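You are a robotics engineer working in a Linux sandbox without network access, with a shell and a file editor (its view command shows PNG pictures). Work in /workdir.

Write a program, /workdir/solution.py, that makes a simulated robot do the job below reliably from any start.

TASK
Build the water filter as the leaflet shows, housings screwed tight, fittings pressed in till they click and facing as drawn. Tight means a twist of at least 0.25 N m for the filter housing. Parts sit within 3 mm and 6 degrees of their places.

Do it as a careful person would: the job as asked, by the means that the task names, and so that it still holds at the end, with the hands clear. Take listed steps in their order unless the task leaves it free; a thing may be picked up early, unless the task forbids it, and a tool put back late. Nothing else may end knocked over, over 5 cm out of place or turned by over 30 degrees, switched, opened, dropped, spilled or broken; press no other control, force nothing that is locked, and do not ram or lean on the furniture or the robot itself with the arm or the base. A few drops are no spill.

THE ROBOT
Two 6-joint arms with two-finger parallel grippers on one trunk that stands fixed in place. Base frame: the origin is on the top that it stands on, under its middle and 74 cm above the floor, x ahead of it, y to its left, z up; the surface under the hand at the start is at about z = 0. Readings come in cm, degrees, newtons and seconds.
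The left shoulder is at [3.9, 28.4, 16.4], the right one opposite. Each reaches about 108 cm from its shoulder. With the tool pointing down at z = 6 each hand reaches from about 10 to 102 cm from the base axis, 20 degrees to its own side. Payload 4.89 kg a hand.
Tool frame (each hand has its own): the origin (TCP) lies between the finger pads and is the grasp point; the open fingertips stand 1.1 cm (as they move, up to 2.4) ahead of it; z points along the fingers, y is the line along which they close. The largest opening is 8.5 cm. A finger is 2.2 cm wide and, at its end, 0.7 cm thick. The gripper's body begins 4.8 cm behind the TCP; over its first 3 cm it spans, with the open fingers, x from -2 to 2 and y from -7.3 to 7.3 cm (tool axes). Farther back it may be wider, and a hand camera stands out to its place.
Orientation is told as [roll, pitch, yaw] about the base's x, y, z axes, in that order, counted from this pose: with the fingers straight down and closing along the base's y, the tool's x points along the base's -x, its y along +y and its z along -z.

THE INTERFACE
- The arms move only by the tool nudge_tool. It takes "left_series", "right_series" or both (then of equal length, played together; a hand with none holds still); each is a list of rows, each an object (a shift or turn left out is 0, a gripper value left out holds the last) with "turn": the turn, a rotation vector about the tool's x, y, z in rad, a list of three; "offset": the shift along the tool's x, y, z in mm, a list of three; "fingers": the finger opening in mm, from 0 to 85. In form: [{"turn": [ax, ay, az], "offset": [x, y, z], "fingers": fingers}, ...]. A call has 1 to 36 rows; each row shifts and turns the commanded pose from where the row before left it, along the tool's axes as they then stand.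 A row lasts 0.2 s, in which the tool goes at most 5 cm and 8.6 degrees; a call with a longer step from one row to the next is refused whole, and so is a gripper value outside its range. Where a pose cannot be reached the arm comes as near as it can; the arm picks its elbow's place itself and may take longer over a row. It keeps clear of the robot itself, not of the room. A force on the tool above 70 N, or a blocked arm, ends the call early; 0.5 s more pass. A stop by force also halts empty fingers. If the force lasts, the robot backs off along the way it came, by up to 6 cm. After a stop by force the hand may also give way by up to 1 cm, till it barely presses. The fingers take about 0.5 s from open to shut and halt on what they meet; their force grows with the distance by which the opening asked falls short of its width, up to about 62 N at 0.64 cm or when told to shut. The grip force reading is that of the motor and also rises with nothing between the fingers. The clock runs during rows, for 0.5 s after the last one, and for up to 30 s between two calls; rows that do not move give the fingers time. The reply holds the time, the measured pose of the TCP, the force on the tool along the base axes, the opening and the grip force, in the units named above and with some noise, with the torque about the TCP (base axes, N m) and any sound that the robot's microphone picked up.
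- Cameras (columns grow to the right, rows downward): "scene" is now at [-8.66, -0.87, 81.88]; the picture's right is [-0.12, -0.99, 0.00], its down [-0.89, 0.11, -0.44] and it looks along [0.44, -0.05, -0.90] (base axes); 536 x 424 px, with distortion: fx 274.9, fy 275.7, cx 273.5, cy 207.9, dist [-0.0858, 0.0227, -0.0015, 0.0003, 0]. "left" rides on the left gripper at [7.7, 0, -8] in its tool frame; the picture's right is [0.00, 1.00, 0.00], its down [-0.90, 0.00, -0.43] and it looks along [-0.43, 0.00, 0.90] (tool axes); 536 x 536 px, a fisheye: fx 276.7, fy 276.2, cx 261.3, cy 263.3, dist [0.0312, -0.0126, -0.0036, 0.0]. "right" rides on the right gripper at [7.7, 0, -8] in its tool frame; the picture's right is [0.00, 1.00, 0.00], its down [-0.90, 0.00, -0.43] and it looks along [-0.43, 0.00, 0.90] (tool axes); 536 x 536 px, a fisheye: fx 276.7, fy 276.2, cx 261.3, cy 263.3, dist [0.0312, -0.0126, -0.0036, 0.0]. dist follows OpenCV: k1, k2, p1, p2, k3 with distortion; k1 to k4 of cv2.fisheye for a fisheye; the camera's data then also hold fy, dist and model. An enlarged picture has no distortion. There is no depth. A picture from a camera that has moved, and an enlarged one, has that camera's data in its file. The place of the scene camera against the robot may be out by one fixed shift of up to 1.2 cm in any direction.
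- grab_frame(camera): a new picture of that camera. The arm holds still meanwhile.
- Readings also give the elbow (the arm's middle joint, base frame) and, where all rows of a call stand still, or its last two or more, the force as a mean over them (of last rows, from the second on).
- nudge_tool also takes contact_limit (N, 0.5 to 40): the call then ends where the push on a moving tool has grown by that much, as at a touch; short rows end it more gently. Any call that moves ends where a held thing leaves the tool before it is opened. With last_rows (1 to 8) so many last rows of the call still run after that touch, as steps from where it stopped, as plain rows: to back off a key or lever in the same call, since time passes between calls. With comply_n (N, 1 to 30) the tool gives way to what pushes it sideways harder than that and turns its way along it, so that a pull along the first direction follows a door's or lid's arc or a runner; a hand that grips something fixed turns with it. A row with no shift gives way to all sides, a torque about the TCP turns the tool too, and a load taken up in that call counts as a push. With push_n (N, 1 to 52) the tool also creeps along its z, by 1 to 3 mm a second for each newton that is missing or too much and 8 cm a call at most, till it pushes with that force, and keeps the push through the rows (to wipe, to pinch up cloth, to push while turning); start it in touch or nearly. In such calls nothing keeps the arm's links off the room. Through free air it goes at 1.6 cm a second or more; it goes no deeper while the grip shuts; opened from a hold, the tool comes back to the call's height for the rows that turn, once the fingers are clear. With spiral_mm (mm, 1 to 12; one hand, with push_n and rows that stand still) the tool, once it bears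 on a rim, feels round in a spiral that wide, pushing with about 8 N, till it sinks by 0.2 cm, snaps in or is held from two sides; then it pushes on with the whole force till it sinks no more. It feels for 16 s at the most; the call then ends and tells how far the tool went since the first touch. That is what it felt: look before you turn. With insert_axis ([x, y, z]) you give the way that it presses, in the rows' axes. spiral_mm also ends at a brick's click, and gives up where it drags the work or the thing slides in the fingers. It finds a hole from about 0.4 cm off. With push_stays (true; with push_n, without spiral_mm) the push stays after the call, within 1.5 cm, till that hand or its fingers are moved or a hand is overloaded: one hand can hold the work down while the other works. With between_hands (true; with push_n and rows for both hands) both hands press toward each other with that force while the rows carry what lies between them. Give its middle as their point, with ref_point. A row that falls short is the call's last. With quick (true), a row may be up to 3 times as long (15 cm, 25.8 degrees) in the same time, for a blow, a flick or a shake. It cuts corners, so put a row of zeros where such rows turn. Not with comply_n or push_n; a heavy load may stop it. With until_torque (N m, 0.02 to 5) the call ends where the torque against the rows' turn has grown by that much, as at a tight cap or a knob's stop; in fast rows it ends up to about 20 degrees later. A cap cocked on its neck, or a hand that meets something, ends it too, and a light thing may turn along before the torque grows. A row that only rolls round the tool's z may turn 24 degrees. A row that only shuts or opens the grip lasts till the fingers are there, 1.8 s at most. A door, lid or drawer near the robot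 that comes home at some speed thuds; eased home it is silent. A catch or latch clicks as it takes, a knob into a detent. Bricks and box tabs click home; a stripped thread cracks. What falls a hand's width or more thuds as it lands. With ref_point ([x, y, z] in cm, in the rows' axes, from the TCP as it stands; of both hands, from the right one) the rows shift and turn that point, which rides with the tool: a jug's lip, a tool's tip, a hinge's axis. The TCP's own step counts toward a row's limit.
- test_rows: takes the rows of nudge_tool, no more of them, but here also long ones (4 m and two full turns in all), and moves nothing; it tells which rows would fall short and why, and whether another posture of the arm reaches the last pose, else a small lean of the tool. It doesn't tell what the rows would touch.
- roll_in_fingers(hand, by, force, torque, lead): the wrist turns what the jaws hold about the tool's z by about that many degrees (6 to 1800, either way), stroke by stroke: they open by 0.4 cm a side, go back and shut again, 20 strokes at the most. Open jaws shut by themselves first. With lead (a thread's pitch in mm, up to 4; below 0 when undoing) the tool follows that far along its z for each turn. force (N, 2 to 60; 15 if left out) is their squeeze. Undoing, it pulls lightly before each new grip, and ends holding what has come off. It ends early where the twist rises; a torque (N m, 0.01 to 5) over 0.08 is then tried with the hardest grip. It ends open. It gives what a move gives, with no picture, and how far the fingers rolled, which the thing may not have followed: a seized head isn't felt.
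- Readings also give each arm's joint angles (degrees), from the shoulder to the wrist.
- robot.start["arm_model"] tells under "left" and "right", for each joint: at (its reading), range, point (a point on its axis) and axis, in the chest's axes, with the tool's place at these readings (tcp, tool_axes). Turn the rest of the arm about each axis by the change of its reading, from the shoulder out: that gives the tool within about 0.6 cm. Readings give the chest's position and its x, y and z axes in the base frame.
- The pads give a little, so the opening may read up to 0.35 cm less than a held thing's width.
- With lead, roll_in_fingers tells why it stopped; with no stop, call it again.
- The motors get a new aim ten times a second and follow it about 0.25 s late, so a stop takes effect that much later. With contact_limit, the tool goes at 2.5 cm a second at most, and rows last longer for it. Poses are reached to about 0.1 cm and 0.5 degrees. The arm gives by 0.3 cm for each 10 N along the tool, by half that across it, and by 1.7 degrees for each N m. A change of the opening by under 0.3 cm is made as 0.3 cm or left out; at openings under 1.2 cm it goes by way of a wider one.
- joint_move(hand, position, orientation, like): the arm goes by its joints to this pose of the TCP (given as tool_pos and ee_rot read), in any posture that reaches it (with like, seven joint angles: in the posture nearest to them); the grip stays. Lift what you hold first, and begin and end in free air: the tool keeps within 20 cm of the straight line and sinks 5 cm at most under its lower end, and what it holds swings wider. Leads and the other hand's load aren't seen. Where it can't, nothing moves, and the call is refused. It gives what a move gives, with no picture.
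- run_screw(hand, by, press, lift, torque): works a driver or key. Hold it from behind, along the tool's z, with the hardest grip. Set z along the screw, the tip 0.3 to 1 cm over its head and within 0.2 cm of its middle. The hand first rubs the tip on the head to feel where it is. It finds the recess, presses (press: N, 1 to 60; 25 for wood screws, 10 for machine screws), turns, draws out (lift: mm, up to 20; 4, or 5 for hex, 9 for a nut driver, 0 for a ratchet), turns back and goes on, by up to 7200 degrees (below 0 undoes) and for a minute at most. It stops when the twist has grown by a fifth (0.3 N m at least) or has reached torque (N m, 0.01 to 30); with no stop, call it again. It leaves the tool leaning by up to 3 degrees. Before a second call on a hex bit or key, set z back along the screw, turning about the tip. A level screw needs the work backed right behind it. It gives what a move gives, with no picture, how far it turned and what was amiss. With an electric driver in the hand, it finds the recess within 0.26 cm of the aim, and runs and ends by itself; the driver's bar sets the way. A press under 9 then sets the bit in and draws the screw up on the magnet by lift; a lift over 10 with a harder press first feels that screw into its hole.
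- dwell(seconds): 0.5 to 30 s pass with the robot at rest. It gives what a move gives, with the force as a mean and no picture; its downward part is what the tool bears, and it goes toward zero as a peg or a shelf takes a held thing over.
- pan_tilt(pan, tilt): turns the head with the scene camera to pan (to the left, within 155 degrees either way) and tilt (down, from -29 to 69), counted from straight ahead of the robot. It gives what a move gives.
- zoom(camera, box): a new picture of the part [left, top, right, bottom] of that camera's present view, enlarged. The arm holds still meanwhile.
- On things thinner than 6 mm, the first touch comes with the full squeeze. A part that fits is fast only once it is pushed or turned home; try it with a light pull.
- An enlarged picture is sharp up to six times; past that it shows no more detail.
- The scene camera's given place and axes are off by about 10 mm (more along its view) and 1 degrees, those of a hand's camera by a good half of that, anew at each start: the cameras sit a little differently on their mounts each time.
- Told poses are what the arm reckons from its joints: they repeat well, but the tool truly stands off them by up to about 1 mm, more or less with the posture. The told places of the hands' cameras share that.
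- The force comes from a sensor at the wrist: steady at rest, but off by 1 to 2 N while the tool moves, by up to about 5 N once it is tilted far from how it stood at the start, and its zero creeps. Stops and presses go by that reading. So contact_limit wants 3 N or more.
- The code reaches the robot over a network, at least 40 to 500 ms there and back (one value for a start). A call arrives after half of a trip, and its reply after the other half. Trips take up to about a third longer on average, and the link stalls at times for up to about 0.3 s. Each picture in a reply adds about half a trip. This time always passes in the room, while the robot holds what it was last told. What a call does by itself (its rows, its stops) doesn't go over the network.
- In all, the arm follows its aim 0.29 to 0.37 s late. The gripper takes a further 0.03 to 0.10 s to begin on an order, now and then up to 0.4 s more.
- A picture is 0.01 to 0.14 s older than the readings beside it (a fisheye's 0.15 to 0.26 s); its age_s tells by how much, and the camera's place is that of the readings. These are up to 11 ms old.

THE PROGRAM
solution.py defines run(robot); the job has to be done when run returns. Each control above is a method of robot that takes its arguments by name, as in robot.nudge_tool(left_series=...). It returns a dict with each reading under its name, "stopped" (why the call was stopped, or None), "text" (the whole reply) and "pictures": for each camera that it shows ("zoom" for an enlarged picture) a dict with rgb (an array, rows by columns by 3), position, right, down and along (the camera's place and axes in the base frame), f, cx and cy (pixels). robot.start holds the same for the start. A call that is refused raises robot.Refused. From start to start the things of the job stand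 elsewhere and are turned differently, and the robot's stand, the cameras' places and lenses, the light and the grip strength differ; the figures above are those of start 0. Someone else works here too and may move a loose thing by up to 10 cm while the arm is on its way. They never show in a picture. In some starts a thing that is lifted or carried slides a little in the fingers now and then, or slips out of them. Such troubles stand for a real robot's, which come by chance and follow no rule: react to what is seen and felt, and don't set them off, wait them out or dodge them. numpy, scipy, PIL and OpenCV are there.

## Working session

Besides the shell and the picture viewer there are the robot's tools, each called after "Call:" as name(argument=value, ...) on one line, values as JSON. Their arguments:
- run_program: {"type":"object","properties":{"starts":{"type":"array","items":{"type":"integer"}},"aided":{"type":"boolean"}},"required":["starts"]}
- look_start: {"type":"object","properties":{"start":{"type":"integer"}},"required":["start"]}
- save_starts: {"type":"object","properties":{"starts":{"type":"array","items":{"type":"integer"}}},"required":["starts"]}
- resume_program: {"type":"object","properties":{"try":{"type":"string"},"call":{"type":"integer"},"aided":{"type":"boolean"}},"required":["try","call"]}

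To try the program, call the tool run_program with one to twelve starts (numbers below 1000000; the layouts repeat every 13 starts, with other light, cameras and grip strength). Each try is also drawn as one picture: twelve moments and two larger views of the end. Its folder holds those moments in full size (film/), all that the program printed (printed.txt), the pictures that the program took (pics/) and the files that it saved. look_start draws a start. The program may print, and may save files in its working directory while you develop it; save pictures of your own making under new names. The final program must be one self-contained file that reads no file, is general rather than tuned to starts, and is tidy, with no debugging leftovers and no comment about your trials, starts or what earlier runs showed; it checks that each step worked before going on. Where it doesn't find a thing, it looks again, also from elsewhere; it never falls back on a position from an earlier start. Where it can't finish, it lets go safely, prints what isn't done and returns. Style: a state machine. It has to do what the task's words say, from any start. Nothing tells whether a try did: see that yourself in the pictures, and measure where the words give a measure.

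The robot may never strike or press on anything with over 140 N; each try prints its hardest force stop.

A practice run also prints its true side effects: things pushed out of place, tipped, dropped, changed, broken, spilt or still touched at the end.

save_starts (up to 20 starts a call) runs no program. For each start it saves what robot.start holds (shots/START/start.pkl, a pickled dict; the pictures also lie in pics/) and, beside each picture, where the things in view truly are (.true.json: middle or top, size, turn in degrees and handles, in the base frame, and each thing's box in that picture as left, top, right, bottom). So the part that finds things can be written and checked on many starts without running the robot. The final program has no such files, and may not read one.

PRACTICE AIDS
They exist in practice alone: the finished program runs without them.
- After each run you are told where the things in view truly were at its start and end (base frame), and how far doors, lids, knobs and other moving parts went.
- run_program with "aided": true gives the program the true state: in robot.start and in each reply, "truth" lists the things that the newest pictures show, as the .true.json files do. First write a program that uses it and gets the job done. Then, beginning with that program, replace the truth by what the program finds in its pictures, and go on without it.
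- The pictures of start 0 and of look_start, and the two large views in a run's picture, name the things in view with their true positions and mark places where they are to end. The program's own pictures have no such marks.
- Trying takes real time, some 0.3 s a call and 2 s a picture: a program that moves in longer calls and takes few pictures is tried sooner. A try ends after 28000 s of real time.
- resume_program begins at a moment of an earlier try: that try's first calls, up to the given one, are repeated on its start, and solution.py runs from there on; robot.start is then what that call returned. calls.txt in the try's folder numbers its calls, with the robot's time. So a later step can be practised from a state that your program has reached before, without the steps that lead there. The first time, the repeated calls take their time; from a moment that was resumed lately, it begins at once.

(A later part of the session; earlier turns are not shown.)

```bash
cd /workdir; cat src/00_head.py src/10_geometry.py src/20_parts.py
```

```text
"""Builds the water filter of the leaflet.

Lengths are in cm, angles in degrees, forces in N. A pose is a 4 x 4 matrix in the robot's base
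frame. Every part has its own frame: z points up as it sits in the finished filter, and the origin
is at its foot.
"""
import itertools

import cv2
import numpy as np
from scipy import ndimage
from scipy.spatial.transform import Rotation

# ------------------------------------------------------------------------------------- geometry

X, Y, Z = np.eye(3)


def unit(v):
    v = np.asarray(v, float)
    return v / np.maximum(np.linalg.norm(v, axis=-1, keepdims=True), 1e-9)


def turn(axis, degrees):
    return cv2.Rodrigues(unit(axis) * np.radians(degrees))[0]


def turn_vector(R):
    """The rotation vector of R, in degrees."""
    return np.degrees(Rotation.from_matrix(R).as_rotvec())


def angle(a, b):
    return np.degrees(np.arccos(np.clip(unit(a) @ unit(b), -1, 1)))


def angle_about(axis, a, b):
    """The turn about a unit axis that takes a to b."""
    return np.degrees(np.arctan2(np.cross(a, b) @ axis, a @ b - (a @ axis) * (b @ axis)))


def swing(a, b):
    """The smallest rotation that takes direction a to direction b."""
    axis = np.cross(a, b)
    return turn(axis if np.linalg.norm(axis) > 1e-9 else across(a), angle(a, b))


def across(a):
    return unit(np.cross(a, X if abs(unit(a)[0]) < 0.7 else Y))


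def wrap(degrees):
    return (degrees + 180) % 360 - 180


def pose(position=(0, 0, 0), R=None):
    T = np.eye(4)
    T[:3, 3] = position
    if R is not None:
        T[:3, :3] = R
    return T


def flat_pose(x, y, yaw, z=0.0):
    return pose((x, y, z), turn(Z, yaw))


def inverse(T):
    return pose(-T[:3, :3].T @ T[:3, 3], T[:3, :3].T)


def carry(T, points):
    return np.asarray(points, float) @ T[:3, :3].T + T[:3, 3]


def shifted(T, shift):
    return pose(T[:3, 3] + shift, T[:3, :3])


def pivoted(T, R, point):
    return pose(point + R @ (T[:3, 3] - point), R @ T[:3, :3])


def twisted(T, twist, point):
    """T shifted by twist[:3] and turned about the point by twist[3:] (radians)."""
    return shifted(pivoted(T, cv2.Rodrigues(np.array(twist[3:]))[0], point), twist[:3])


def tube(start, end, radius, end_radius=None, bore=0.0, edges=True):
    """A cylinder, cone or pipe. Without edges only its sides show as lines in a picture."""
    return np.r_[start, end, radius, radius if end_radius is None else end_radius, bore, edges]


def lathe(profile, at=(0, 0, 0), axis=Z, bore=0.0):
    """The tubes of a turned body, from its (height, radius) corners."""
    at, axis = np.array(at, float), np.array(axis, float)
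    return [tube(at + axis * z0, at + axis * z1, r0, r1, bore)
            for (z0, r0), (z1, r1) in zip(profile, profile[1:]) if z1 > z0]


def box(low, high):
    return np.r_[np.minimum(low, high), np.maximum(low, high)]


class Shape:
    """A rigid body made of tubes and boxes, with printed circles (centre, normal, radius) and lines."""

    def __init__(self, tubes=(), boxes=(), circles=(), lines=(), box_edges=False, step=0.25):
        tubes = np.reshape(tubes, (-1, 10))
        self.boxes = np.reshape(boxes, (-1, 6))
        self.start, self.axis = tubes[:, :3], unit(tubes[:, 3:6] - tubes[:, :3])
        self.length = np.linalg.norm(tubes[:, 3:6] - tubes[:, :3], axis=1)
        self.radii, self.bore, self.step = tubes[:, 6:8], tubes[:, 8], step
        self.circles, self.lines = list(circles), list(lines)
        for row, axis in zip(tubes[tubes[:, 9] > 0], self.axis[tubes[:, 9] > 0]):
            self.circles += [(centre, axis, r) for centre, outer in ((row[:3], row[6]), (row[3:6], row[7]))
                             for r in (outer, row[8]) if r > 0]
        if box_edges:
            for low_high in self.boxes:
                corners = np.array(list(itertools.product(*low_high.reshape(2, 3).T)))
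                self.lines += [(corners[i], corners[i | bit]) for i in range(8) for bit in (1, 2, 4)
                               if not i & bit]
        reach = self.radii.max(axis=1)[:, None] * np.sqrt(np.clip(1 - self.axis ** 2, 0, 1))
        hull = np.vstack([end + side * reach for end in (tubes[:, :3], tubes[:, 3:6]) for side in (-1, 1)]
                         + [self.boxes.reshape(-1, 3)])
        self.centre = (hull.min(axis=0) + hull.max(axis=0)) / 2
        self.size = np.linalg.norm(hull.max(axis=0) - hull.min(axis=0)) / 2
        self._creases = self._skin = None

    def creases(self):
        """Points on the fixed lines of the shape, and the lines' directions there."""
        if self._creases is None:
            found = [np.zeros((0, 6))]
            for centre, axis, radius in self.circles:
                a = np.linspace(0, 2 * np.pi, max(14, int(6.3 * radius / self.step)), endpoint=False)[:, None]
                out = np.cos(a) * across(axis) + np.sin(a) * np.cross(axis, across(axis))
                found.append(np.c_[centre + radius * out, np.cross(axis, out)])
            for a, b in np.reshape(self.lines, (-1, 2, 3)):
                n = max(2, int(np.linalg.norm(b - a) / self.step))
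                found.append(np.c_[a + (np.arange(n)[:, None] + 0.5) / n * (b - a), np.tile(unit(b - a), (n, 1))])
            found = np.vstack(found)
            self._creases = found[np.sort(np.unique(found[:, :3].round(3) + 0.0, axis=0, return_index=True)[1])]
        return self._creases

    def contour(self, eye):
        """The points of all lines that may show from the eye, and the lines' directions."""
        found = [self.creases()]
        for start, axis, length, (r0, r1) in zip(self.start, self.axis, self.length, self.radii):
            sight = eye - start
            height, out = sight @ axis, sight - (sight @ axis) * axis
            cos = (r0 + (r1 - r0) * height / length) / max(np.linalg.norm(out), 1e-6)
            n = int(round(length / self.step))
            if abs(cos) < 0.98 and n:
                part = (np.arange(n)[:, None] + 0.5) / n
                for side in (-1, 1):
                    rim = cos * unit(out) + side * np.sqrt(1 - cos * cos) * np.cross(axis, unit(out))
                    line = axis * length + (r1 - r0) * rim
                    found.append(np.c_[start + r0 * rim + part * line, np.tile(unit(line), (n, 1))])
        found = np.vstack(found)
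        return found[:, :3], found[:, 3:]

    def first_hit(self, eye, points, slim=0.0):
        """Where the rays from the eye first meet the shape: 1 is at the point, inf is nowhere."""
        ray = points - eye
        hit = np.full(len(points), np.inf)
        if len(self.start):
            sight = eye - self.start
            height, climb = (sight * self.axis).sum(axis=1), ray @ self.axis.T
            climb = np.where(np.abs(climb) < 1e-9, 1e-9, climb)
            a = np.maximum((ray * ray).sum(axis=1)[:, None] - climb ** 2, 1e-9)
            middle = (climb * height - ray @ sight.T) / a
            miss = (sight * sight).sum(axis=1) - height ** 2 - a * middle ** 2
            outer = np.sqrt(np.maximum((self.radii.min(axis=1) - slim) ** 2 - miss, 0) / a)
            inner = np.sqrt(np.maximum(((self.bore + slim) * (self.bore > 0)) ** 2 - miss, 0) / a)
            t0, t1 = (slim - height) / climb, (self.length - slim - height) / climb
            enter = np.maximum(middle - outer, np.minimum(t0, t1))
            leave = np.minimum(middle + outer, np.maximum(t0, t1))
            enter = np.where(np.abs(enter - middle) < inner, middle + inner, enter)
            hit = np.where((enter < leave) & (enter > 0), enter, np.inf).min(axis=1)
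        if len(self.boxes):
            ray = np.where(np.abs(ray) < 1e-9, 1e-9, ray)[:, None]
            t0, t1 = (self.boxes[:, :3] + slim - eye) / ray, (self.boxes[:, 3:] - slim - eye) / ray
            enter, leave = np.minimum(t0, t1).max(axis=2), np.maximum(t0, t1).min(axis=2)
            hit = np.minimum(hit, np.where((enter < leave) & (enter > 0), enter, np.inf).min(axis=1))
        return hit

    def distance(self, points):
        """The signed distance of points from the shape."""
        best = np.full(len(points), np.inf)
        if len(self.start):
            height = points @ self.axis.T - (self.start * self.axis).sum(axis=1)
            square = ((points * points).sum(axis=1)[:, None] - 2 * points @ self.start.T
                      + (self.start * self.start).sum(axis=1))
            off = np.sqrt(np.maximum(square - height ** 2, 0))
            radius = self.radii[:, 0] + np.diff(self.radii)[:, 0] * np.clip(height / self.length, 0, 1)
            side = np.maximum(off - radius, np.where(self.bore > 0, self.bore, -np.inf) - off)
            end = np.abs(height - self.length / 2) - self.length / 2
            best = (np.hypot(np.maximum(side, 0), np.maximum(end, 0))
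                    + np.minimum(np.maximum(side, end), 0)).min(axis=1)
        for low_high in self.boxes:
            out = np.maximum(low_high[:3] - points, points - low_high[3:])
            best = np.minimum(best, np.linalg.norm(np.maximum(out, 0), axis=1) + np.minimum(out.max(axis=1), 0))
        return best

    def skin(self):
        """Points spread over the outside of the tubes."""
        if self._skin is None:
            found = []
            for start, axis, length, (r0, r1) in zip(self.start, self.axis, self.length, self.radii):
                a = np.linspace(0, 2 * np.pi, max(8, int(9 * max(r0, r1))), endpoint=False)[:, None]
                out = np.cos(a) * across(axis) + np.sin(a) * np.cross(axis, across(axis))
                found += [start + axis * length * part + (r0 + (r1 - r0) * part) * out
                          for part in np.linspace(0, 1, 2 + int(length / 1.2))]
            self._skin = np.unique(np.vstack(found).round(3) + 0.0, axis=0)
        return self._skin


# ---------------------------------------------------------------------------------------- parts

SLAB_TOP, BOSS_TOP, SOCKET_TOP = 3.2, 5.0, 4.6
STAGES = {'white': -8.5, 'black': 0.0, 'green': 8.5}
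PORTS = {'elbow': (-14.3, -2.4), 'gauge': (-14.3, 2.4), 'knob': (14.3, -2.7), 'spout': (14.3, 2.0)}


def base_shape():
    tubes, circles = [], []
    for x in STAGES.values():
        tubes += lathe([(SLAB_TOP, 2.2), (BOSS_TOP, 2.2)], (x, 0, 0), bore=1.825)
        tubes += lathe([(SLAB_TOP, 0.625), (4.53, 0.625), (4.65, 0.505)], (x, 0, 0))
        circles.append((np.array([x, -3.7, 3.25]), Z, 0.714))
    for port, outer, bore in (('elbow', 1.0, 0.575), ('gauge', 0.85, 0.425), ('spout', 1.1, 0.675)):
        tubes += lathe([(SLAB_TOP, outer), (SOCKET_TOP - 0.08, outer)], PORTS[port] + (0,), bore=bore)
        tubes.append(tube(PORTS[port] + (SOCKET_TOP - 0.08,), PORTS[port] + (SOCKET_TOP,), outer))
    tubes += lathe([(SLAB_TOP, 0.9), (3.84, 0.9), (3.84, 0.4), (4.95, 0.4), (5.05, 0.3)], PORTS['knob'] + (0,))
    return Shape(tubes, [box((-17, -4.8, 0), (17, 4.8, SLAB_TOP))], circles)


BASE = base_shape()
```

```bash
cd /workdir; cat src/30_vision.py src/40_arm.py
```

```text
# --------------------------------------------------------------------------------------- vision

class Camera:
    """What has been learnt about one camera: how it sits off its told place, and its white."""

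    def __init__(self, name, lens):
        self.name, self.lens = name, lens
        self.fix = np.eye(4)
        self.white = np.maximum(np.percentile(lens['rgb'].reshape(-1, 3), 85, axis=0), 20.0)

    def box_around(self, told, point, width):
        """The part of the full picture that shows a ball of that width around the point."""
        lens = self.lens
        centre = carry(inverse(told @ self.fix), point)
        a = np.linspace(0, 2 * np.pi, 12, endpoint=False)[:, None]
        rim = centre + width / 2 * (np.cos(a) * across(centre) + np.sin(a) * np.cross(unit(centre), across(centre)))
        off = np.linalg.norm(rim[:, :2], axis=1)
        theta = np.minimum(np.arctan2(off, rim[:, 2]), 1.0)
        r = theta if lens['model'] == 'fisheye' else np.tan(theta)
        r = r * (1 + lens['dist'][0] * r ** 2 + lens['dist'][1] * r ** 4)
        pixels = unit(rim[:, :2]) * r[:, None] * (lens['f'], lens['fy']) + (lens['cx'], lens['cy'])
        middle, half = (pixels.min(axis=0) + pixels.max(axis=0)) / 2, max(np.ptp(pixels, axis=0).max() / 2, 45)
        limit = np.array(lens['rgb'].shape[1::-1])
        half = np.minimum(half, limit / 2)
        middle = np.clip(middle, half, limit - half)
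        return [int(v) for v in np.r_[middle - half, middle + half]]


def told_pose(picture):
    axes = np.array([picture['right'], picture['down'], picture['along']]).T
    return pose(picture['position'], Rotation.from_matrix(axes).as_matrix())


class View:
    """An enlarged picture, with the pieces of the robot (shape, pose) that may stand in it."""

    def __init__(self, camera, picture, robot_pieces=()):
        self.camera, self.robot_pieces = camera, list(robot_pieces)
        self.told, self.rgb = told_pose(picture), picture['rgb']
        self.f, self.middle = picture['f'], np.array([picture['cx'], picture['cy']])
        self.limit = np.array(self.rgb.shape[1::-1]) - 1
        self.tones = cv2.GaussianBlur(np.log(self.rgb.astype(np.float32) + 16), (0, 0), 0.9)
        self.cache = {}

    @property
    def T(self):
        return self.told @ self.camera.fix

    @property
    def eye(self):
        return self.T[:3, 3]

    def project(self, points):
        local = carry(inverse(self.T), points)
        return local[..., :2] / np.maximum(local[..., 2:], 0.1) * self.f + self.middle

    def on_plane(self, pixels, height):
        """The points at that height which show at the pixels."""
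        flat = (np.asarray(pixels, float) - self.middle) / self.f
        ray = np.concatenate([flat, np.ones(flat.shape[:-1] + (1,))], axis=-1) @ self.T[:3, :3].T
        return self.eye + ray * (height - self.eye[2]) / np.minimum(ray[..., 2:], -1e-3)

    def inside(self, pixels, border=3):
        return ((pixels > border) & (pixels < self.limit - border)).all(axis=-1)

    def hidden(self, points, others=()):
        """Which points lie behind the robot or behind one of the other bodies (shape, pose)."""
        behind = np.zeros(len(points), bool)
        for shape, T in list(others) + self.robot_pieces:
            back = inverse(T)
            behind |= shape.first_hit(carry(back, self.eye), carry(back, points), -0.05) < 0.999
        return behind


def sample(image, pixels):
    pixels = np.asarray(pixels, np.float32)
    return cv2.remap(image, pixels[..., 0], pixels[..., 1], cv2.INTER_LINEAR, borderMode=cv2.BORDER_REPLICATE)


class Outline:
    """The lines of a shape that show in a view, as points in the shape's frame.

    side is 1 or -1 where a line parts the shape from what lies behind it (the sign tells on which
    side the shape is), and 0 on inner lines."""

    def __init__(self, view, shape, T, others=()):
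        self.view = view
        eye = carry(inverse(T), view.eye)
        points, along = shape.contour(eye)
        normal = np.cross(along, unit(points - eye))
        keep = (np.linalg.norm(normal, axis=1) > 0.15) & view.inside(view.project(carry(T, points)))
        keep[keep] = shape.first_hit(eye, points[keep], 0.025) > 1
        self.expected = max(keep.sum(), 1)
        keep[keep] = ~view.hidden(carry(T, points[keep]), others)
        self.points, self.along = points[keep], along[keep]
        nudge = 0.16 * unit(normal[keep])
        self.side = (np.isfinite(shape.first_hit(eye, self.points - nudge)).astype(int)
                     - np.isfinite(shape.first_hit(eye, self.points + nudge)))

    def match(self, T, reach, tint=None):
        """Looks across each line for the nearest clear edge, about `reach` far.

        With a tint (weights of red, green and blue), an outer line only takes an edge at which the
        tint is higher on the shape's side. Returns the points, the directions in which they have
        to move, how far, and how clear the edge was."""
        view, points = self.view, carry(T, self.points)
        if not len(points):
            return points, points, np.zeros(0), np.zeros(0)
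        normal = unit(np.cross(self.along @ T[:3, :3].T, points - view.eye))
        pixels = view.project(points)
        forward = unit(view.project(points + 0.01 * self.along @ T[:3, :3].T) - pixels)
        stride = (view.project(points + 0.01 * normal) - pixels) / 0.01
        sideways = forward[:, ::-1] * (1, -1)
        scale = (stride * sideways).sum(axis=1)
        sideways, scale = sideways * np.sign(scale)[:, None], np.abs(scale)
        spread = np.maximum(reach * scale, 1.2)[:, None]
        half = int(min(2.5 * spread.max(), 70)) + 3
        steps = np.arange(-half, half + 1.0)
        line = pixels[:, None] + sideways[:, None] * steps[:, None]
        tones = sum(sample(view.tones, line + shift * forward[:, None]) for shift in (-1.7, 0, 1.7)) / 3
        rise = tones[:, 2:] - tones[:, :-2]
        strength = np.linalg.norm(rise, axis=2)
        peak = (strength[:, 1:-1] >= strength[:, 2:]) & (strength[:, 1:-1] > strength[:, :-2])
        clear = peak * strength[:, 1:-1] ** 2 / (strength[:, 1:-1] ** 2 + EDGE_STRENGTH ** 2)
        if tint is not None:
            agrees = -self.side[:, None] * (rise[:, 1:-1] @ unit(tint)) / (strength[:, 1:-1] + 1e-6)
            clear = clear * np.where(self.side[:, None] == 0, 1, np.clip(0.4 + 2.5 * agrees, 0.1, 1))
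        rows = np.arange(len(points))
        best = (clear * np.exp(-0.5 * (steps[2:-2] / spread) ** 2)).argmax(axis=1)
        before, here, after = (strength[rows, best + k] for k in range(3))
        offset = steps[2:-2][best] + np.clip((after - before) / np.maximum(4 * here - 2 * (before + after), 1e-6), -1, 1)
        weight = clear[rows, best] * np.exp(-0.5 * (offset / (1.5 * spread[:, 0])) ** 2)
        return points, normal, offset / scale, weight


EDGE_STRENGTH = 0.06


def robust_solve(lever, miss, weight, reach, stiffness, drift):
    """The step that best moves edge points by `miss`, against springs that hold the unknowns at home."""
    step = np.zeros(lever.shape[1])
    for width in (2.0, 1.0, 0.6):
        w = weight / (1 + ((miss - lever @ step) / (width * reach)) ** 2) / max(reach, 0.08) ** 2
        step = np.linalg.solve(lever.T @ (w[:, None] * lever) + np.diag(stiffness),
                               lever.T @ (w * miss) - stiffness * drift)
    return step


def fit(shape, T, views, reaches, slack, others=(), tint=None, axes=None):
    """Moves a shape until its lines lie on the edges of the views.

    slack tells how far it may be off: three shifts and three turns, along the given axes."""
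    axes = np.eye(3) if axes is None else axes
    stiffness = 4 / (np.array(slack, float) * np.repeat([1, np.pi / 180], 3) + 1e-6) ** 2
    drift = np.zeros(6)
    for reach in reaches:
        outlines = [Outline(view, shape, T, others) for view in views]
        for _ in range(2):
            points, normal, miss, weight = map(np.concatenate, zip(*(o.match(T, reach, tint) for o in outlines)))
            centre = carry(T, shape.centre)
            lever = np.c_[normal @ axes, np.cross(points - centre, normal) @ axes]
            step = robust_solve(lever, miss, weight, reach, stiffness, drift)
            drift += step
            T = twisted(T, np.r_[axes @ step[:3], axes @ step[3:]], centre)
    return T


def agreement(shape, T, views, others=(), tint=None, reach=0.05):
    """The share of a shape's visible lines that lie on edges, and the share that is visible."""
    outlines = [Outline(view, shape, T, others) for view in views]
    weight = np.concatenate([o.match(T, reach, tint)[3] for o in outlines])
    worth = np.concatenate([np.where(o.side == 0, 0.5, 1) for o in outlines])
    return weight @ worth / (worth.sum() + 5), len(weight) / sum(o.expected for o in outlines)


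def calibrate(camera, base, views, reaches, others=()):
    """Finds how a hand's camera sits on its mount, together with the pose of the filter base."""
    stiffness = 4 / np.r_[2, 2, 0.1, [1.0] * 3, [0.02] * 3] ** 2
    drift = np.zeros(9)
    for reach in reaches:
        outlines = [Outline(view, BASE, base, others) for view in views]
        for _ in range(2):
            levers, misses, weights = [], [], []
            for outline in outlines:
                points, normal, miss, weight = outline.match(base, reach)
                axes, eye = outline.view.T[:3, :3], outline.view.eye
                levers.append(np.c_[normal[:, :2], np.cross(points - base[:3, 3], normal)[:, 2],
                                    -normal @ axes, -np.cross(points - eye, normal) @ axes])
                misses.append(miss)
                weights.append(weight)
            step = robust_solve(np.vstack(levers), np.concatenate(misses), np.concatenate(weights), reach,
                                stiffness, drift)
            drift += step
            base = twisted(base, np.r_[step[:2], 0, 0, 0, step[2]], base[:3, 3])
            camera.fix = camera.fix @ twisted(np.eye(4), step[3:], np.zeros(3))
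    return base


# ------------------------------------------------------------------------------------ the arms

DOWN = np.diag([-1.0, 1.0, -1.0])
PAD_LENGTH, PAD_HALF_WIDTH, WIDEST = 3.75, 1.1, 8.5
CAMERA_MOUNT = pose((7.7, 0, -8), np.array([[0, 1, 0], [-0.9015, 0, -0.4329], [-0.4329, 0, 0.9015]]).T)
ROW_SHIFT, ROW_TURN, ROWS_PER_CALL = 4.6, 8.2, 36


def fingertip(opening):
    """How far the fingertips stand ahead of the TCP."""
    return np.sqrt(5.715 ** 2 - (opening / 2 - 0.535) ** 2) - 3.265


class Gripper:
    """The gripper at one opening: as a shape that hides things, and as balls that may not touch any."""

    _known = {}

    @classmethod
    def at(cls, opening):
        opening = round(float(np.clip(opening, 0, WIDEST)) * 20) / 20
        if opening not in cls._known:
            cls._known[opening] = cls(opening)
        return cls._known[opening]

    def __init__(self, opening):
        y, tip = opening / 2, fingertip(opening)
        knuckle, pivot = np.array([0, y + 0.8, tip - 4.5]), np.array([0, 1.3, -8.0])
        elbow = np.array([0, y + 2.75, tip - 5.25])
        crank = np.array([0, np.interp(opening, (0, 4, 8.5), (5.8, 6.3, 6.6)), -6.5 - 0.29 * opening])
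        pad = [(x, y + dy, tip - dz, 0) for x in (-1.1, -0.37, 0.37, 1.1) for dy in (0, 0.7)
               for dz in (0, 0.55, 1.2, 2.0, 2.9, PAD_LENGTH)]
        finger = [(x, y + 1.35, tip - dz, 0) for x in (-0.8, 0, 0.8) for dz in (0.75, 1.5, 2.4, 3.3)]
        for start, end, count, spread in ((knuckle, pivot, 6, (-1.3, 0, 1.3)), (knuckle, elbow, 3, (-0.7, 0.7)),
                                          (elbow, crank, 5, (-0.6, 0.6))):
            for k, centre in enumerate(np.linspace(start, end, count)):
                finger += [np.r_[centre + X * x * (0.65 if k == 0 else 1), 0.65] for x in spread]
        finger += [(0, 1, -6.4, 1.6), (0, 2.4, -8.5, 2.1), (-3.9, 0.8, -9.9, 1.7), (-3.9, 0.8, -11.3, 1.7),
                   (8.2, 0.9, -10.2, 1.95), (2.3, 1.6, -11.7, 1.3), (-2.3, 1.6, -11.7, 1.3)]
        half = np.vstack([pad, finger])
        self.balls = np.vstack([half, half * (1, -1, 1, 1), [(5.3, 0, -12, 1)],
                                [(0, 0, z, 4) for z in (-13.5, -16, -19, -22)]])
        self.on_pad = np.zeros(len(self.balls), bool)
        self.on_pad[:len(pad)] = self.on_pad[len(half):len(half) + len(pad)] = True
        boxes = [box((-1.15, s * y, tip - PAD_LENGTH - 0.5), (1.15, s * (y + 1.4), tip)) for s in (-1, 1)]
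        boxes.append(box((-2, -2.6, -11), (2, 2.6, -4.8)))
        tubes = [tube((a + X * x) * (1, s, 1), (b + X * x) * (1, s, 1), 0.75) for s in (-1, 1)
                 for a, b, x in ((knuckle, pivot, 1.25), (knuckle, pivot, 0), (knuckle, elbow, 0.7), (elbow, crank, 0.6))]
        self.shape = Shape(tubes, boxes)


class Link:
    """The line to the robot. It keeps the newest readings."""

    def __init__(self, robot):
        self.robot, self.readings = robot, robot.start

    def call(self, tool, **arguments):
        reply = getattr(self.robot, tool)(**arguments)
        if 'left_tool_pos' in reply:
            self.readings = reply
        return reply


class Arm:
    """One arm: its readings, its kinematics, and moves along given poses."""

    def __init__(self, link, side):
        self.link, self.side = link, side
        start = link.robot.start
        model, self.real = start['arm_model'][side], [0, 1, 3, 4, 5, 6]
        chest = pose(start['chest position'], np.array(start['chest axes']).T)
        self.points = carry(chest, model['point'])[self.real]
        self.axes = unit(np.array(model['axis'])[self.real] @ chest[:3, :3].T)
        self.zero, self.limits = np.array(model['at'])[self.real], np.array(model['range'])[self.real]
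        self.home = chest @ pose(model['tcp'], Rotation.from_matrix(np.array(model['tool_axes']).T).as_matrix())
        p, a = self.points, self.axes
        self.wrist = p[5] + a[5] * ((p[4] - p[5]) @ a[5])
        self.outward = 1 if side == 'left' else -1
        self.aim, self.opening = self.T, self.width
        self.camera = Camera(side, start['pictures'][side])

    def reading(self, name):
        return np.array(self.link.readings[f'{self.side}_{name}'], float)

    @property
    def T(self):
        return pose(self.reading('tool_pos'), Rotation.from_euler('xyz', self.reading('ee_rot'), True).as_matrix() @ DOWN)

    @property
    def q(self):
        return self.reading('joint angles')[self.real]

    @property
    def width(self):
        return float(self.reading('grip_width'))

    def joints(self, T, margin=4.0):
        """The joint angles for a tool pose in the arm's usual posture; None if it can't be taken."""
        p, a = self.points, self.axes
        G = T @ inverse(self.home)
        wrist = carry(G, self.wrist)
        out, offset = (wrist - p[0]) * (1, 1, 0), (self.wrist - p[0]) @ a[1]
        if np.linalg.norm(out) < abs(offset) + 3:
            return None
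        lean = np.degrees(np.arccos(offset / np.linalg.norm(out)))
        t0 = angle_about(a[0], a[1], out) - lean * np.sign(angle_about(a[0], a[1], self.wrist - p[0]))
        back = turn(a[0], -t0)
        wrist, R = p[0] + back @ (wrist - p[0]), back @ G[:3, :3]
        hinge = np.cross(a[1], R @ a[5])
        if np.linalg.norm(hinge) < 0.25:
            return None
        bend = angle_about(a[1], a[4], unit(hinge) * np.sign(a[4] @ np.cross(a[1], a[5])))
        level = turn(a[1], bend)
        t4 = angle_about(a[4], a[5], level.T @ R @ a[5])
        t5 = angle_about(a[5], a[4], turn(a[4], -t4) @ level.T @ R @ a[4])
        upper, fore, span = (v - a[1] * (v @ a[1]) for v in
                             (p[2] - p[1], p[3] - p[2], wrist + level @ (p[3] - self.wrist) - p[1]))
        cos = (span @ span - upper @ upper - fore @ fore) / (2 * np.linalg.norm(upper) * np.linalg.norm(fore))
        if abs(cos) > 0.97:
            return None
        rest = angle_about(a[1], upper, fore)
        fold = np.sign(rest) * np.degrees(np.arccos(cos)) - rest
        t1 = angle_about(a[1], upper + turn(a[1], fold) @ fore, span)
        q = self.zero + [t0, t1, fold * np.sign(a[2] @ a[1]), (bend - t1 - fold) * np.sign(a[3] @ a[1]), t4, t5]
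        middle = self.limits.mean(axis=1)
        q = middle + wrap(q - middle)
        return q if ((q > self.limits[:, 0] + margin) & (q < self.limits[:, 1] - margin)).all() else None

    def bones(self, q):
        """The links as (start, end, radius), from the foot to the wrist."""
        p, frames, G = self.points, [], np.eye(4)
        for point, axis, degrees in zip(p, self.axes, q - self.zero):
            G = G @ pivoted(np.eye(4), turn(axis, degrees), point)
            frames.append(G)
        shoulder, elbow, forearm, hinge, wrist = (carry(frames[k], v) for k, v in
                                                  ((0, p[1]), (1, p[2]), (2, p[3]), (3, p[4]), (4, self.wrist)))
        upper = carry(frames[1], p[2] + self.axes[1] * ((p[1] - p[2]) @ self.axes[1]))
        return [(p[0] * (1, 1, 0), p[0], 7.0), (p[0], shoulder, 7.0), (shoulder, upper, 6.0), (upper, elbow, 6.5),
                (elbow, forearm, 4.6), (forearm, hinge, 4.6), (hinge - 0.15 * (wrist - hinge), wrist, 4.6)]

    def balls(self, q, first=0):
        return np.vstack([np.c_[np.linspace(a, b, n), np.full(n, r)] for a, b, r in self.bones(q)[first:]
                          for n in [2 + int(np.linalg.norm(b - a) / r)]])

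    def pieces(self):
        """The arm and its gripper as they now stand, as (shape, pose)."""
        links = Shape([tube(a - r * unit(b - a), b + r * unit(b - a), r) for a, b, r in self.bones(self.q)])
        return [(links, np.eye(4)), (Gripper.at(self.width).shape, self.T)]

    def rolled(self, T, last_joint):
        """T turned about the tool's z so that the last joint stands at that angle."""
        q = self.joints(T, -6)
        if q is None:
            return None
        return T @ pose(R=turn(Z, (last_joint - q[5]) * np.sign(self.axes[5] @ self.home[:3, 2])))

    def line(self, A, B, spacing=1.5):
        """Poses along the straight way from A to B, on which the last joint stays within its range."""
        qa, qb = self.joints(A, -6), self.joints(B, -6)
        if qa is None or qb is None:
            return None
        tilt = turn_vector(swing(A[:3, 2], B[:3, 2]))
        n = int(max(np.linalg.norm(B[:3, 3] - A[:3, 3]) / spacing, np.linalg.norm(tilt) / 2.5,
                    abs(qb[5] - qa[5]) / 2.5)) + 1
        poses = []
        for s in np.arange(1, n) / n:
            R = Rotation.from_rotvec(tilt * s, True).as_matrix() @ A[:3, :3]
            poses.append(self.rolled(pose(A[:3, 3] + s * (B[:3, 3] - A[:3, 3]), R), qa[5] + s * (qb[5] - qa[5])))
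            if poses[-1] is None:
                return None
        return poses + [B]

    def rows(self, poses, opening=None):
        rows, last = [], self.aim
        for T in poses:
            step = inverse(last) @ T
            rows.append({'offset': (10 * step[:3, 3]).tolist(), 'turn': np.radians(turn_vector(step[:3, :3])).tolist()})
            if opening is not None:
                rows[-1]['fingers'] = 10 * float(np.clip(opening, 0, WIDEST))
            last = T
        return rows

    def play(self, poses, opening=None, **options):
        """Moves through the poses, one row each. Returns the last reply."""
        for k in range(0, len(poses), ROWS_PER_CALL):
            batch = poses[k:k + ROWS_PER_CALL]
            reply = self.link.call('nudge_tool', **{self.side + '_series': self.rows(batch, opening)}, **options)
            self.opening = self.opening if opening is None else opening
            self.aim = batch[-1]
            if reply['stopped'] or 'measured one' in reply['text'] or 'push_n' in options or 'comply_n' in options:
                self.aim = self.T
                break
        return reply

    def straight(self, T, stride=2.5, opening=None, rest=0, **options):
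        """A short straight move, followed by `rest` rows of standing still."""
        A = self.aim
        spin = turn_vector(A[:3, :3].T @ T[:3, :3])
        n = int(max(np.linalg.norm(T[:3, 3] - A[:3, 3]) / stride, np.linalg.norm(spin) / ROW_TURN)) + 1
        poses = [pose(A[:3, 3] + s * (T[:3, 3] - A[:3, 3]), A[:3, :3] @ Rotation.from_rotvec(spin * s, True).as_matrix())
                 for s in np.arange(1, n + 1) / n]
        return self.play(poses + [T] * rest, opening, **options)

    def fingers(self, opening):
        return self.play([self.aim], opening)


def paced(start, poses, strides):
    """Picks from closely spaced poses those that make rows of at most the given strides."""
    rows, last = [], start
    for T, ahead, stride in zip(poses, poses[1:], strides):
        step = inverse(last) @ ahead
        if np.linalg.norm(step[:3, 3]) > stride or np.linalg.norm(turn_vector(step[:3, :3])) > ROW_TURN:
            rows.append(T)
            last = T
    return rows + poses[-1:]
```

```bash
cd /workdir; cat exp/d0.py exp/e3.py ov.py rect.py mont.py
```

```text
# ---- dev helpers
import pickle,time
np.set_printoptions(suppress=True,precision=3,linewidth=170)
def show(T): return '%s tilt %.1f yaw %.1f'%(T[:3,3].round(2),angle(T[:3,2],Z),np.degrees(np.arctan2(T[1,0],T[0,0])))
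class Dev:
    def __init__(s,robot):
        s.link=Link(robot); s.arms={h:Arm(s.link,h) for h in('left','right')}; s.log=[]
    def go(s,h,T,opening=None,rest=2):
        a=s.arms[h]; P=a.line(a.aim,T)
        if P is None: print('no path',show(T)); return False
        r=a.play(paced(a.aim,P,[ROW_SHIFT]*len(P))+[T]*rest,opening)
        e=inverse(T)@a.T
        if r['stopped'] or np.linalg.norm(e[:3,3])>.15: print('go',r['stopped'],e[:3,3],turn_vector(e[:3,:3]),a.q,a.joints(T),r['text'][:200] if np.linalg.norm(e[:3,3])>.5 else '')
        return True
    def zoom(s,h,P,w,name):
        a=s.arms[h]
        pic=s.link.call('zoom',camera=h,box=a.camera.box_around(a.T@CAMERA_MOUNT,np.array(P,float),w))['pictures']['zoom']
        s.log.append(dict(name=name,hand=h,pic=pic,T={k:b.T for k,b in s.arms.items()},q={k:b.q for k,b in s.arms.items()},w=a.width))
        cv2.imwrite(name+'.png',pic['rgb'][...,::-1])
        return View(a.camera,pic,[p for b in s.arms.values() for p in b.pieces()])
    def look(s,h,P,dist,az,el,name,w,roll=0):
        R=turn(Z,az+180)@turn(Y,25.65-el)@DOWN
        al=R@CAMERA_MOUNT[:3,2]; R=turn(al,roll)@R
        if s.go(h,pose(np.array(P)-al*dist-R@CAMERA_MOUNT[:3,3],R)): return s.zoom(h,P,w,name)
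    def save(s): pickle.dump(s.log,open('log.pkl','wb'))
def run(robot):
    d=Dev(robot); T={t['name']:t for t in robot.start['truth']}; h='right'; a=d.arms[h]
    d.go('left',pose([40,38,36],DOWN))
    b=T['water filter base']; B=flat_pose(*b['centre'][:2],b['yaw']); c=carry(B,[0,0,4])
    for i,(az,el,dist,roll,w) in enumerate([(180,0,45,0,40),(100,35,38,0,38),(260,35,38,0,38),(180,0,26,90,28),(180,0,26,-90,28),(90,40,22,0,24),(270,40,22,0,24),(180,30,22,0,24)]):
        d.look(h,c+[4,0,0],dist,az,el,f'b{i}',w,roll)
    d.go(h,pose([22,-16,28],DOWN))
    for i,w in enumerate([8.5,5,2,0]):
        a.fingers(w); a.straight(a.aim,rest=2); d.zoom(h,carry(a.T,[0,0,.5]),w+5,f'f{i}')
    a.fingers(8.5)
    r=d.link.call('test_rows',right_series=[dict(offset=[300,150,100])]); print(r)
    r=d.link.call('test_rows',right_series=[dict(offset=[0,0,10])]); print(r)
    d.look(h,[0,0,22],52,-20,70,'mast',60)
    d.go(h,pose([35,-25,36],DOWN))
    d.look(h,[60,0,10],48,180,40,'leaf',50)
    for i,(az,el) in enumerate([(180,0),(90,30),(140,30)]): d.look(h,[38,-35,2],46,az,el,f'rb{i}',36)
    for n,k,w in [('elbow','inlet elbow',7),('gauge','pressure gauge',8)]:
        for i,(az,el) in enumerate([(180,0),(90,25)]): d.look(h,T[k]['centre'],33,az,el,f'{n}{i}',w)
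    d.look(h,[37,-31,9],38,180,0,'spout0',22)
    d.look(h,[37,-31,9],38,90,40,'spout1',22)
    d.go(h,pose([45,-30,36],DOWN)); 
    d.look(h,[37,-31,9],36,20,55,'spout2',22)
    d.go(h,pose([45,-30,36],DOWN)); d.go(h,pose([40,-38,36],DOWN))
    h='left'
    for i,(az,el) in enumerate([(180,0),(270,30),(220,30)]): d.look(h,[38,28,2],46,az,el,f'lb{i}',36)
    for i,(az,el) in enumerate([(180,0),(250,35)]): d.look(h,[35.6,14.1,1.2],26,az,el,f'plug{i}',5)
    for i,(az,el,dist,roll,w) in enumerate([(180,0,45,0,40),(100,35,38,0,38),(260,35,38,0,38),(180,0,26,90,28),(180,0,26,-90,28),(90,40,22,0,24),(270,40,22,0,24),(180,30,22,0,24)]):
        d.look(h,c+[4,0,0],dist,az,el,f'lbase{i}',w,roll)
    a=d.arms[h]; d.go(h,pose([22,12,28],DOWN))
    for i,w in enumerate([8.5,5,2,0]):
        a.fingers(w); a.straight(a.aim,rest=2); d.zoom(h,carry(a.T,[0,0,.5]),w+5,f'lf{i}')
    d.save()
# offline helpers: load the program's modules, draw overlays
import glob,pickle,time,json,os,sys
for _f in sorted(glob.glob('/workdir/src/*.py')): exec(compile(open(_f).read(),_f,'exec'))
def draw(view,items,scale=1.5,g=.65,crop=None):
    im=view.rgb[...,::-1]; im=(255*np.clip(im/np.percentile(im,99.7),0,1)**g).astype(np.uint8)
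    o=np.zeros(2)
    if crop is not None:
        u=view.project(np.array(crop[0],float)); h=crop[1]/2*view.f/np.linalg.norm(view.eye-crop[0]); scale=crop[2]/2/h; o=u-h
        im=cv2.warpAffine(im,np.array([[scale,0,-o[0]*scale],[0,scale,-o[1]*scale]]),(crop[2],crop[2]),flags=cv2.INTER_CUBIC)
    else:
        im=cv2.warpAffine(im,np.array([[scale,0,0],[0,scale,0.]]),(int(im.shape[1]*scale),int(im.shape[0]*scale)),flags=cv2.INTER_CUBIC)
    for it in items:
        ol=Outline(view,it[0],it[1])
        for u,s in zip(view.project(carry(it[1],ol.points)),ol.side):
            cv2.circle(im,tuple(np.round((u-o)*scale*8).astype(int)),8,(it[2] if len(it)>2 else (0,0,255) if s else (0,255,255)),-1,cv2.LINE_AA,3)
    return im
def sheet(ims,cols,out):
    h=max(i.shape[0] for i in ims); w=max(i.shape[1] for i in ims)
    ims=[np.pad(i,((0,h-i.shape[0]),(0,w-i.shape[1]),(0,0))) for i in ims]
    while len(ims)%cols: ims.append(np.zeros_like(ims[0]))
    cv2.imwrite(out,np.vstack([np.hstack(ims[i:i+cols]) for i in range(0,len(ims),cols)]))
def show(T): return '%s tilt %.1f yaw %.1f'%(T[:3,3].round(2),angle(T[:3,2],Z),np.degrees(np.arctan2(T[1,0],T[0,0])))
np.set_printoptions(suppress=True,precision=3,linewidth=170)
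import sys; sys.path.insert(0,'/workdir/exp')
from base import *
def cam(l,c):
    p=l['pic']; R=np.array([p['right'],p['down'],p['along']]).T
    return p['position']+R@c[:3], R@rv(c[3:6]/57.3)
def proj(l,c,P):
    C,R=cam(l,c); d=(P-C)@R; p=l['pic']
    return d[...,:2]/d[...,2:]*p['f']+[p['cx'],p['cy']]
def rectify(l,c,O,ex,ey,xr,yr,ppc,g=.6,grid=1):
    xs=np.arange(xr[0],xr[1],1/ppc); ys=np.arange(yr[1],yr[0],-1/ppc)
    P=np.array(O)+xs[None,:,None]*np.array(ex)+ys[:,None,None]*np.array(ey)
    u=proj(l,c,P).astype(np.float32)
    im=cv2.remap(l['pic']['rgb'][...,::-1],u[...,0],u[...,1],cv2.INTER_CUBIC)
    im=(255*np.clip(im/np.percentile(im,99.5),0,1)**g).astype(np.uint8)
    ov=im.copy()
    for x in np.arange(np.ceil(xr[0]/grid)*grid,xr[1],grid):
        k=int(round((x-xr[0])*ppc)); ov[:,k:k+1]=(0,0,255) if x==0 else (0,255,0); cv2.putText(ov,'%g'%x,(k+2,12),0,.4,(0,0,255),1)
    for y in np.arange(np.ceil(yr[0]/grid)*grid,yr[1],grid):
        k=int(round((yr[1]-y)*ppc)); ov[k:k+1]=(0,0,255) if y==0 else (0,255,0); cv2.putText(ov,'%g'%y,(2,k-2),0,.4,(0,0,255),1)
    return cv2.addWeighted(im,.5,ov,.5,0)
import sys,cv2,numpy as np,glob,os
# mont.py cols size out files...
cols=int(sys.argv[1]); sz=int(sys.argv[2]); out=sys.argv[3]; fs=sys.argv[4:]
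ims=[]
for f in fs:
    im=cv2.imread(f)
    if im is None: print('missing',f); continue
    s=sz/max(im.shape[:2]); im=cv2.resize(im,None,fx=s,fy=s,interpolation=cv2.INTER_AREA if s<1 else cv2.INTER_CUBIC)
    if os.environ.get('G'): im=(255*np.clip(im/np.percentile(im,99.5),0,1)**float(os.environ['G'])).astype(np.uint8)
    c=np.zeros((sz,sz,3),np.uint8); c[:im.shape[0],:im.shape[1]]=im[:sz,:sz]
    cv2.putText(c,os.path.basename(f)[:-4],(3,16),0,0.5,(0,255,255),1); ims.append(c)
while len(ims)%cols: ims.append(np.zeros_like(ims[0]))
cv2.imwrite(out,np.vstack([np.hstack(ims[i:i+cols]) for i in range(0,len(ims),cols)]))
```

View /workdir/start0/pics/000_scene.png

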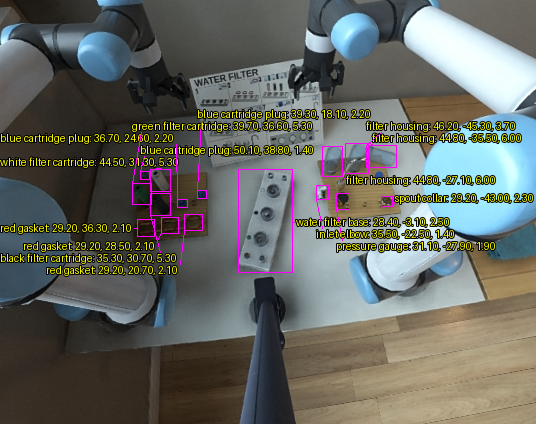

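```bash
cd /workdir; ls runs/008_start7 runs/006_start11 runs/007_start12 runs/004_start0; cat shots/7/*scene*.true.json 2>/dev/null | head -c 3000; ls shots/7 pics | head -30
```

```text
runs/004_start0:
base.png
calls.txt
film
film.png
leaf.png
left.png
pics
printed.txt
right.png
solution.py

runs/006_start11:
b0.png
b1.png
b2.png
b3.png
b4.png
calls.txt
collar0.png
collar1.png
collar2.png
elbow0.png
elbow1.png
elbow2.png
film
film.png
gauge0.png
gauge1.png
gauge2.png
hous0.png
hous1.png
hous2.png
hous20.png
hous21.png
hous22.png
knob0.png
knob1.png
knob2.png
log.pkl
pics
printed.txt
solution.py
spout0.png
spout1.png
spout2.png

runs/007_start12:
b0.png
b1.png
b2.png
b3.png
b4.png
calls.txt
cart0.png
cart1.png
cart2.png
film
film.png
gask0.png
gask1.png
gask2.png
gend0.png
gend1.png
gend2.png
grip0.png
grip1.png
grip2.png
grip3.png
log.pkl
pics
plug0.png
plug1.png
plug2.png
printed.txt
sock0.png
sock1.png
sock2.png
solution.py
wend0.png
wend1.png
wend2.png

runs/008_start7:
b0.png
b1.png
b2.png
b3.png
b4.png
b5.png
b6.png
b7.png
calls.txt
elbow0.png
elbow1.png
f0.png
f1.png
f2.png
f3.png
film
film.png
gauge0.png
gauge1.png
lb0.png
lb1.png
lb2.png
lbase0.png
lbase1.png
lbase2.png
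lbase3.png
lbase4.png
lbase5.png
lbase6.png
lbase7.png
leaf.png
lf0.png
lf1.png
lf2.png
lf3.png
log.pkl
mast.png
pics
plug0.png
plug1.png
printed.txt
rb0.png
rb1.png
rb2.png
solution.py
spout0.png
spout1.png
spout2.png
pics:

shots/7:
pics
start.pkl
```

```bash
cd /workdir; R=runs/008_start7; G=0.7 python3 mont.py 3 536 v/a.png $R/leaf.png $R/rb0.png $R/rb1.png $R/lb0.png $R/lb1.png $R/mast.png
```

```text
(no output)
```

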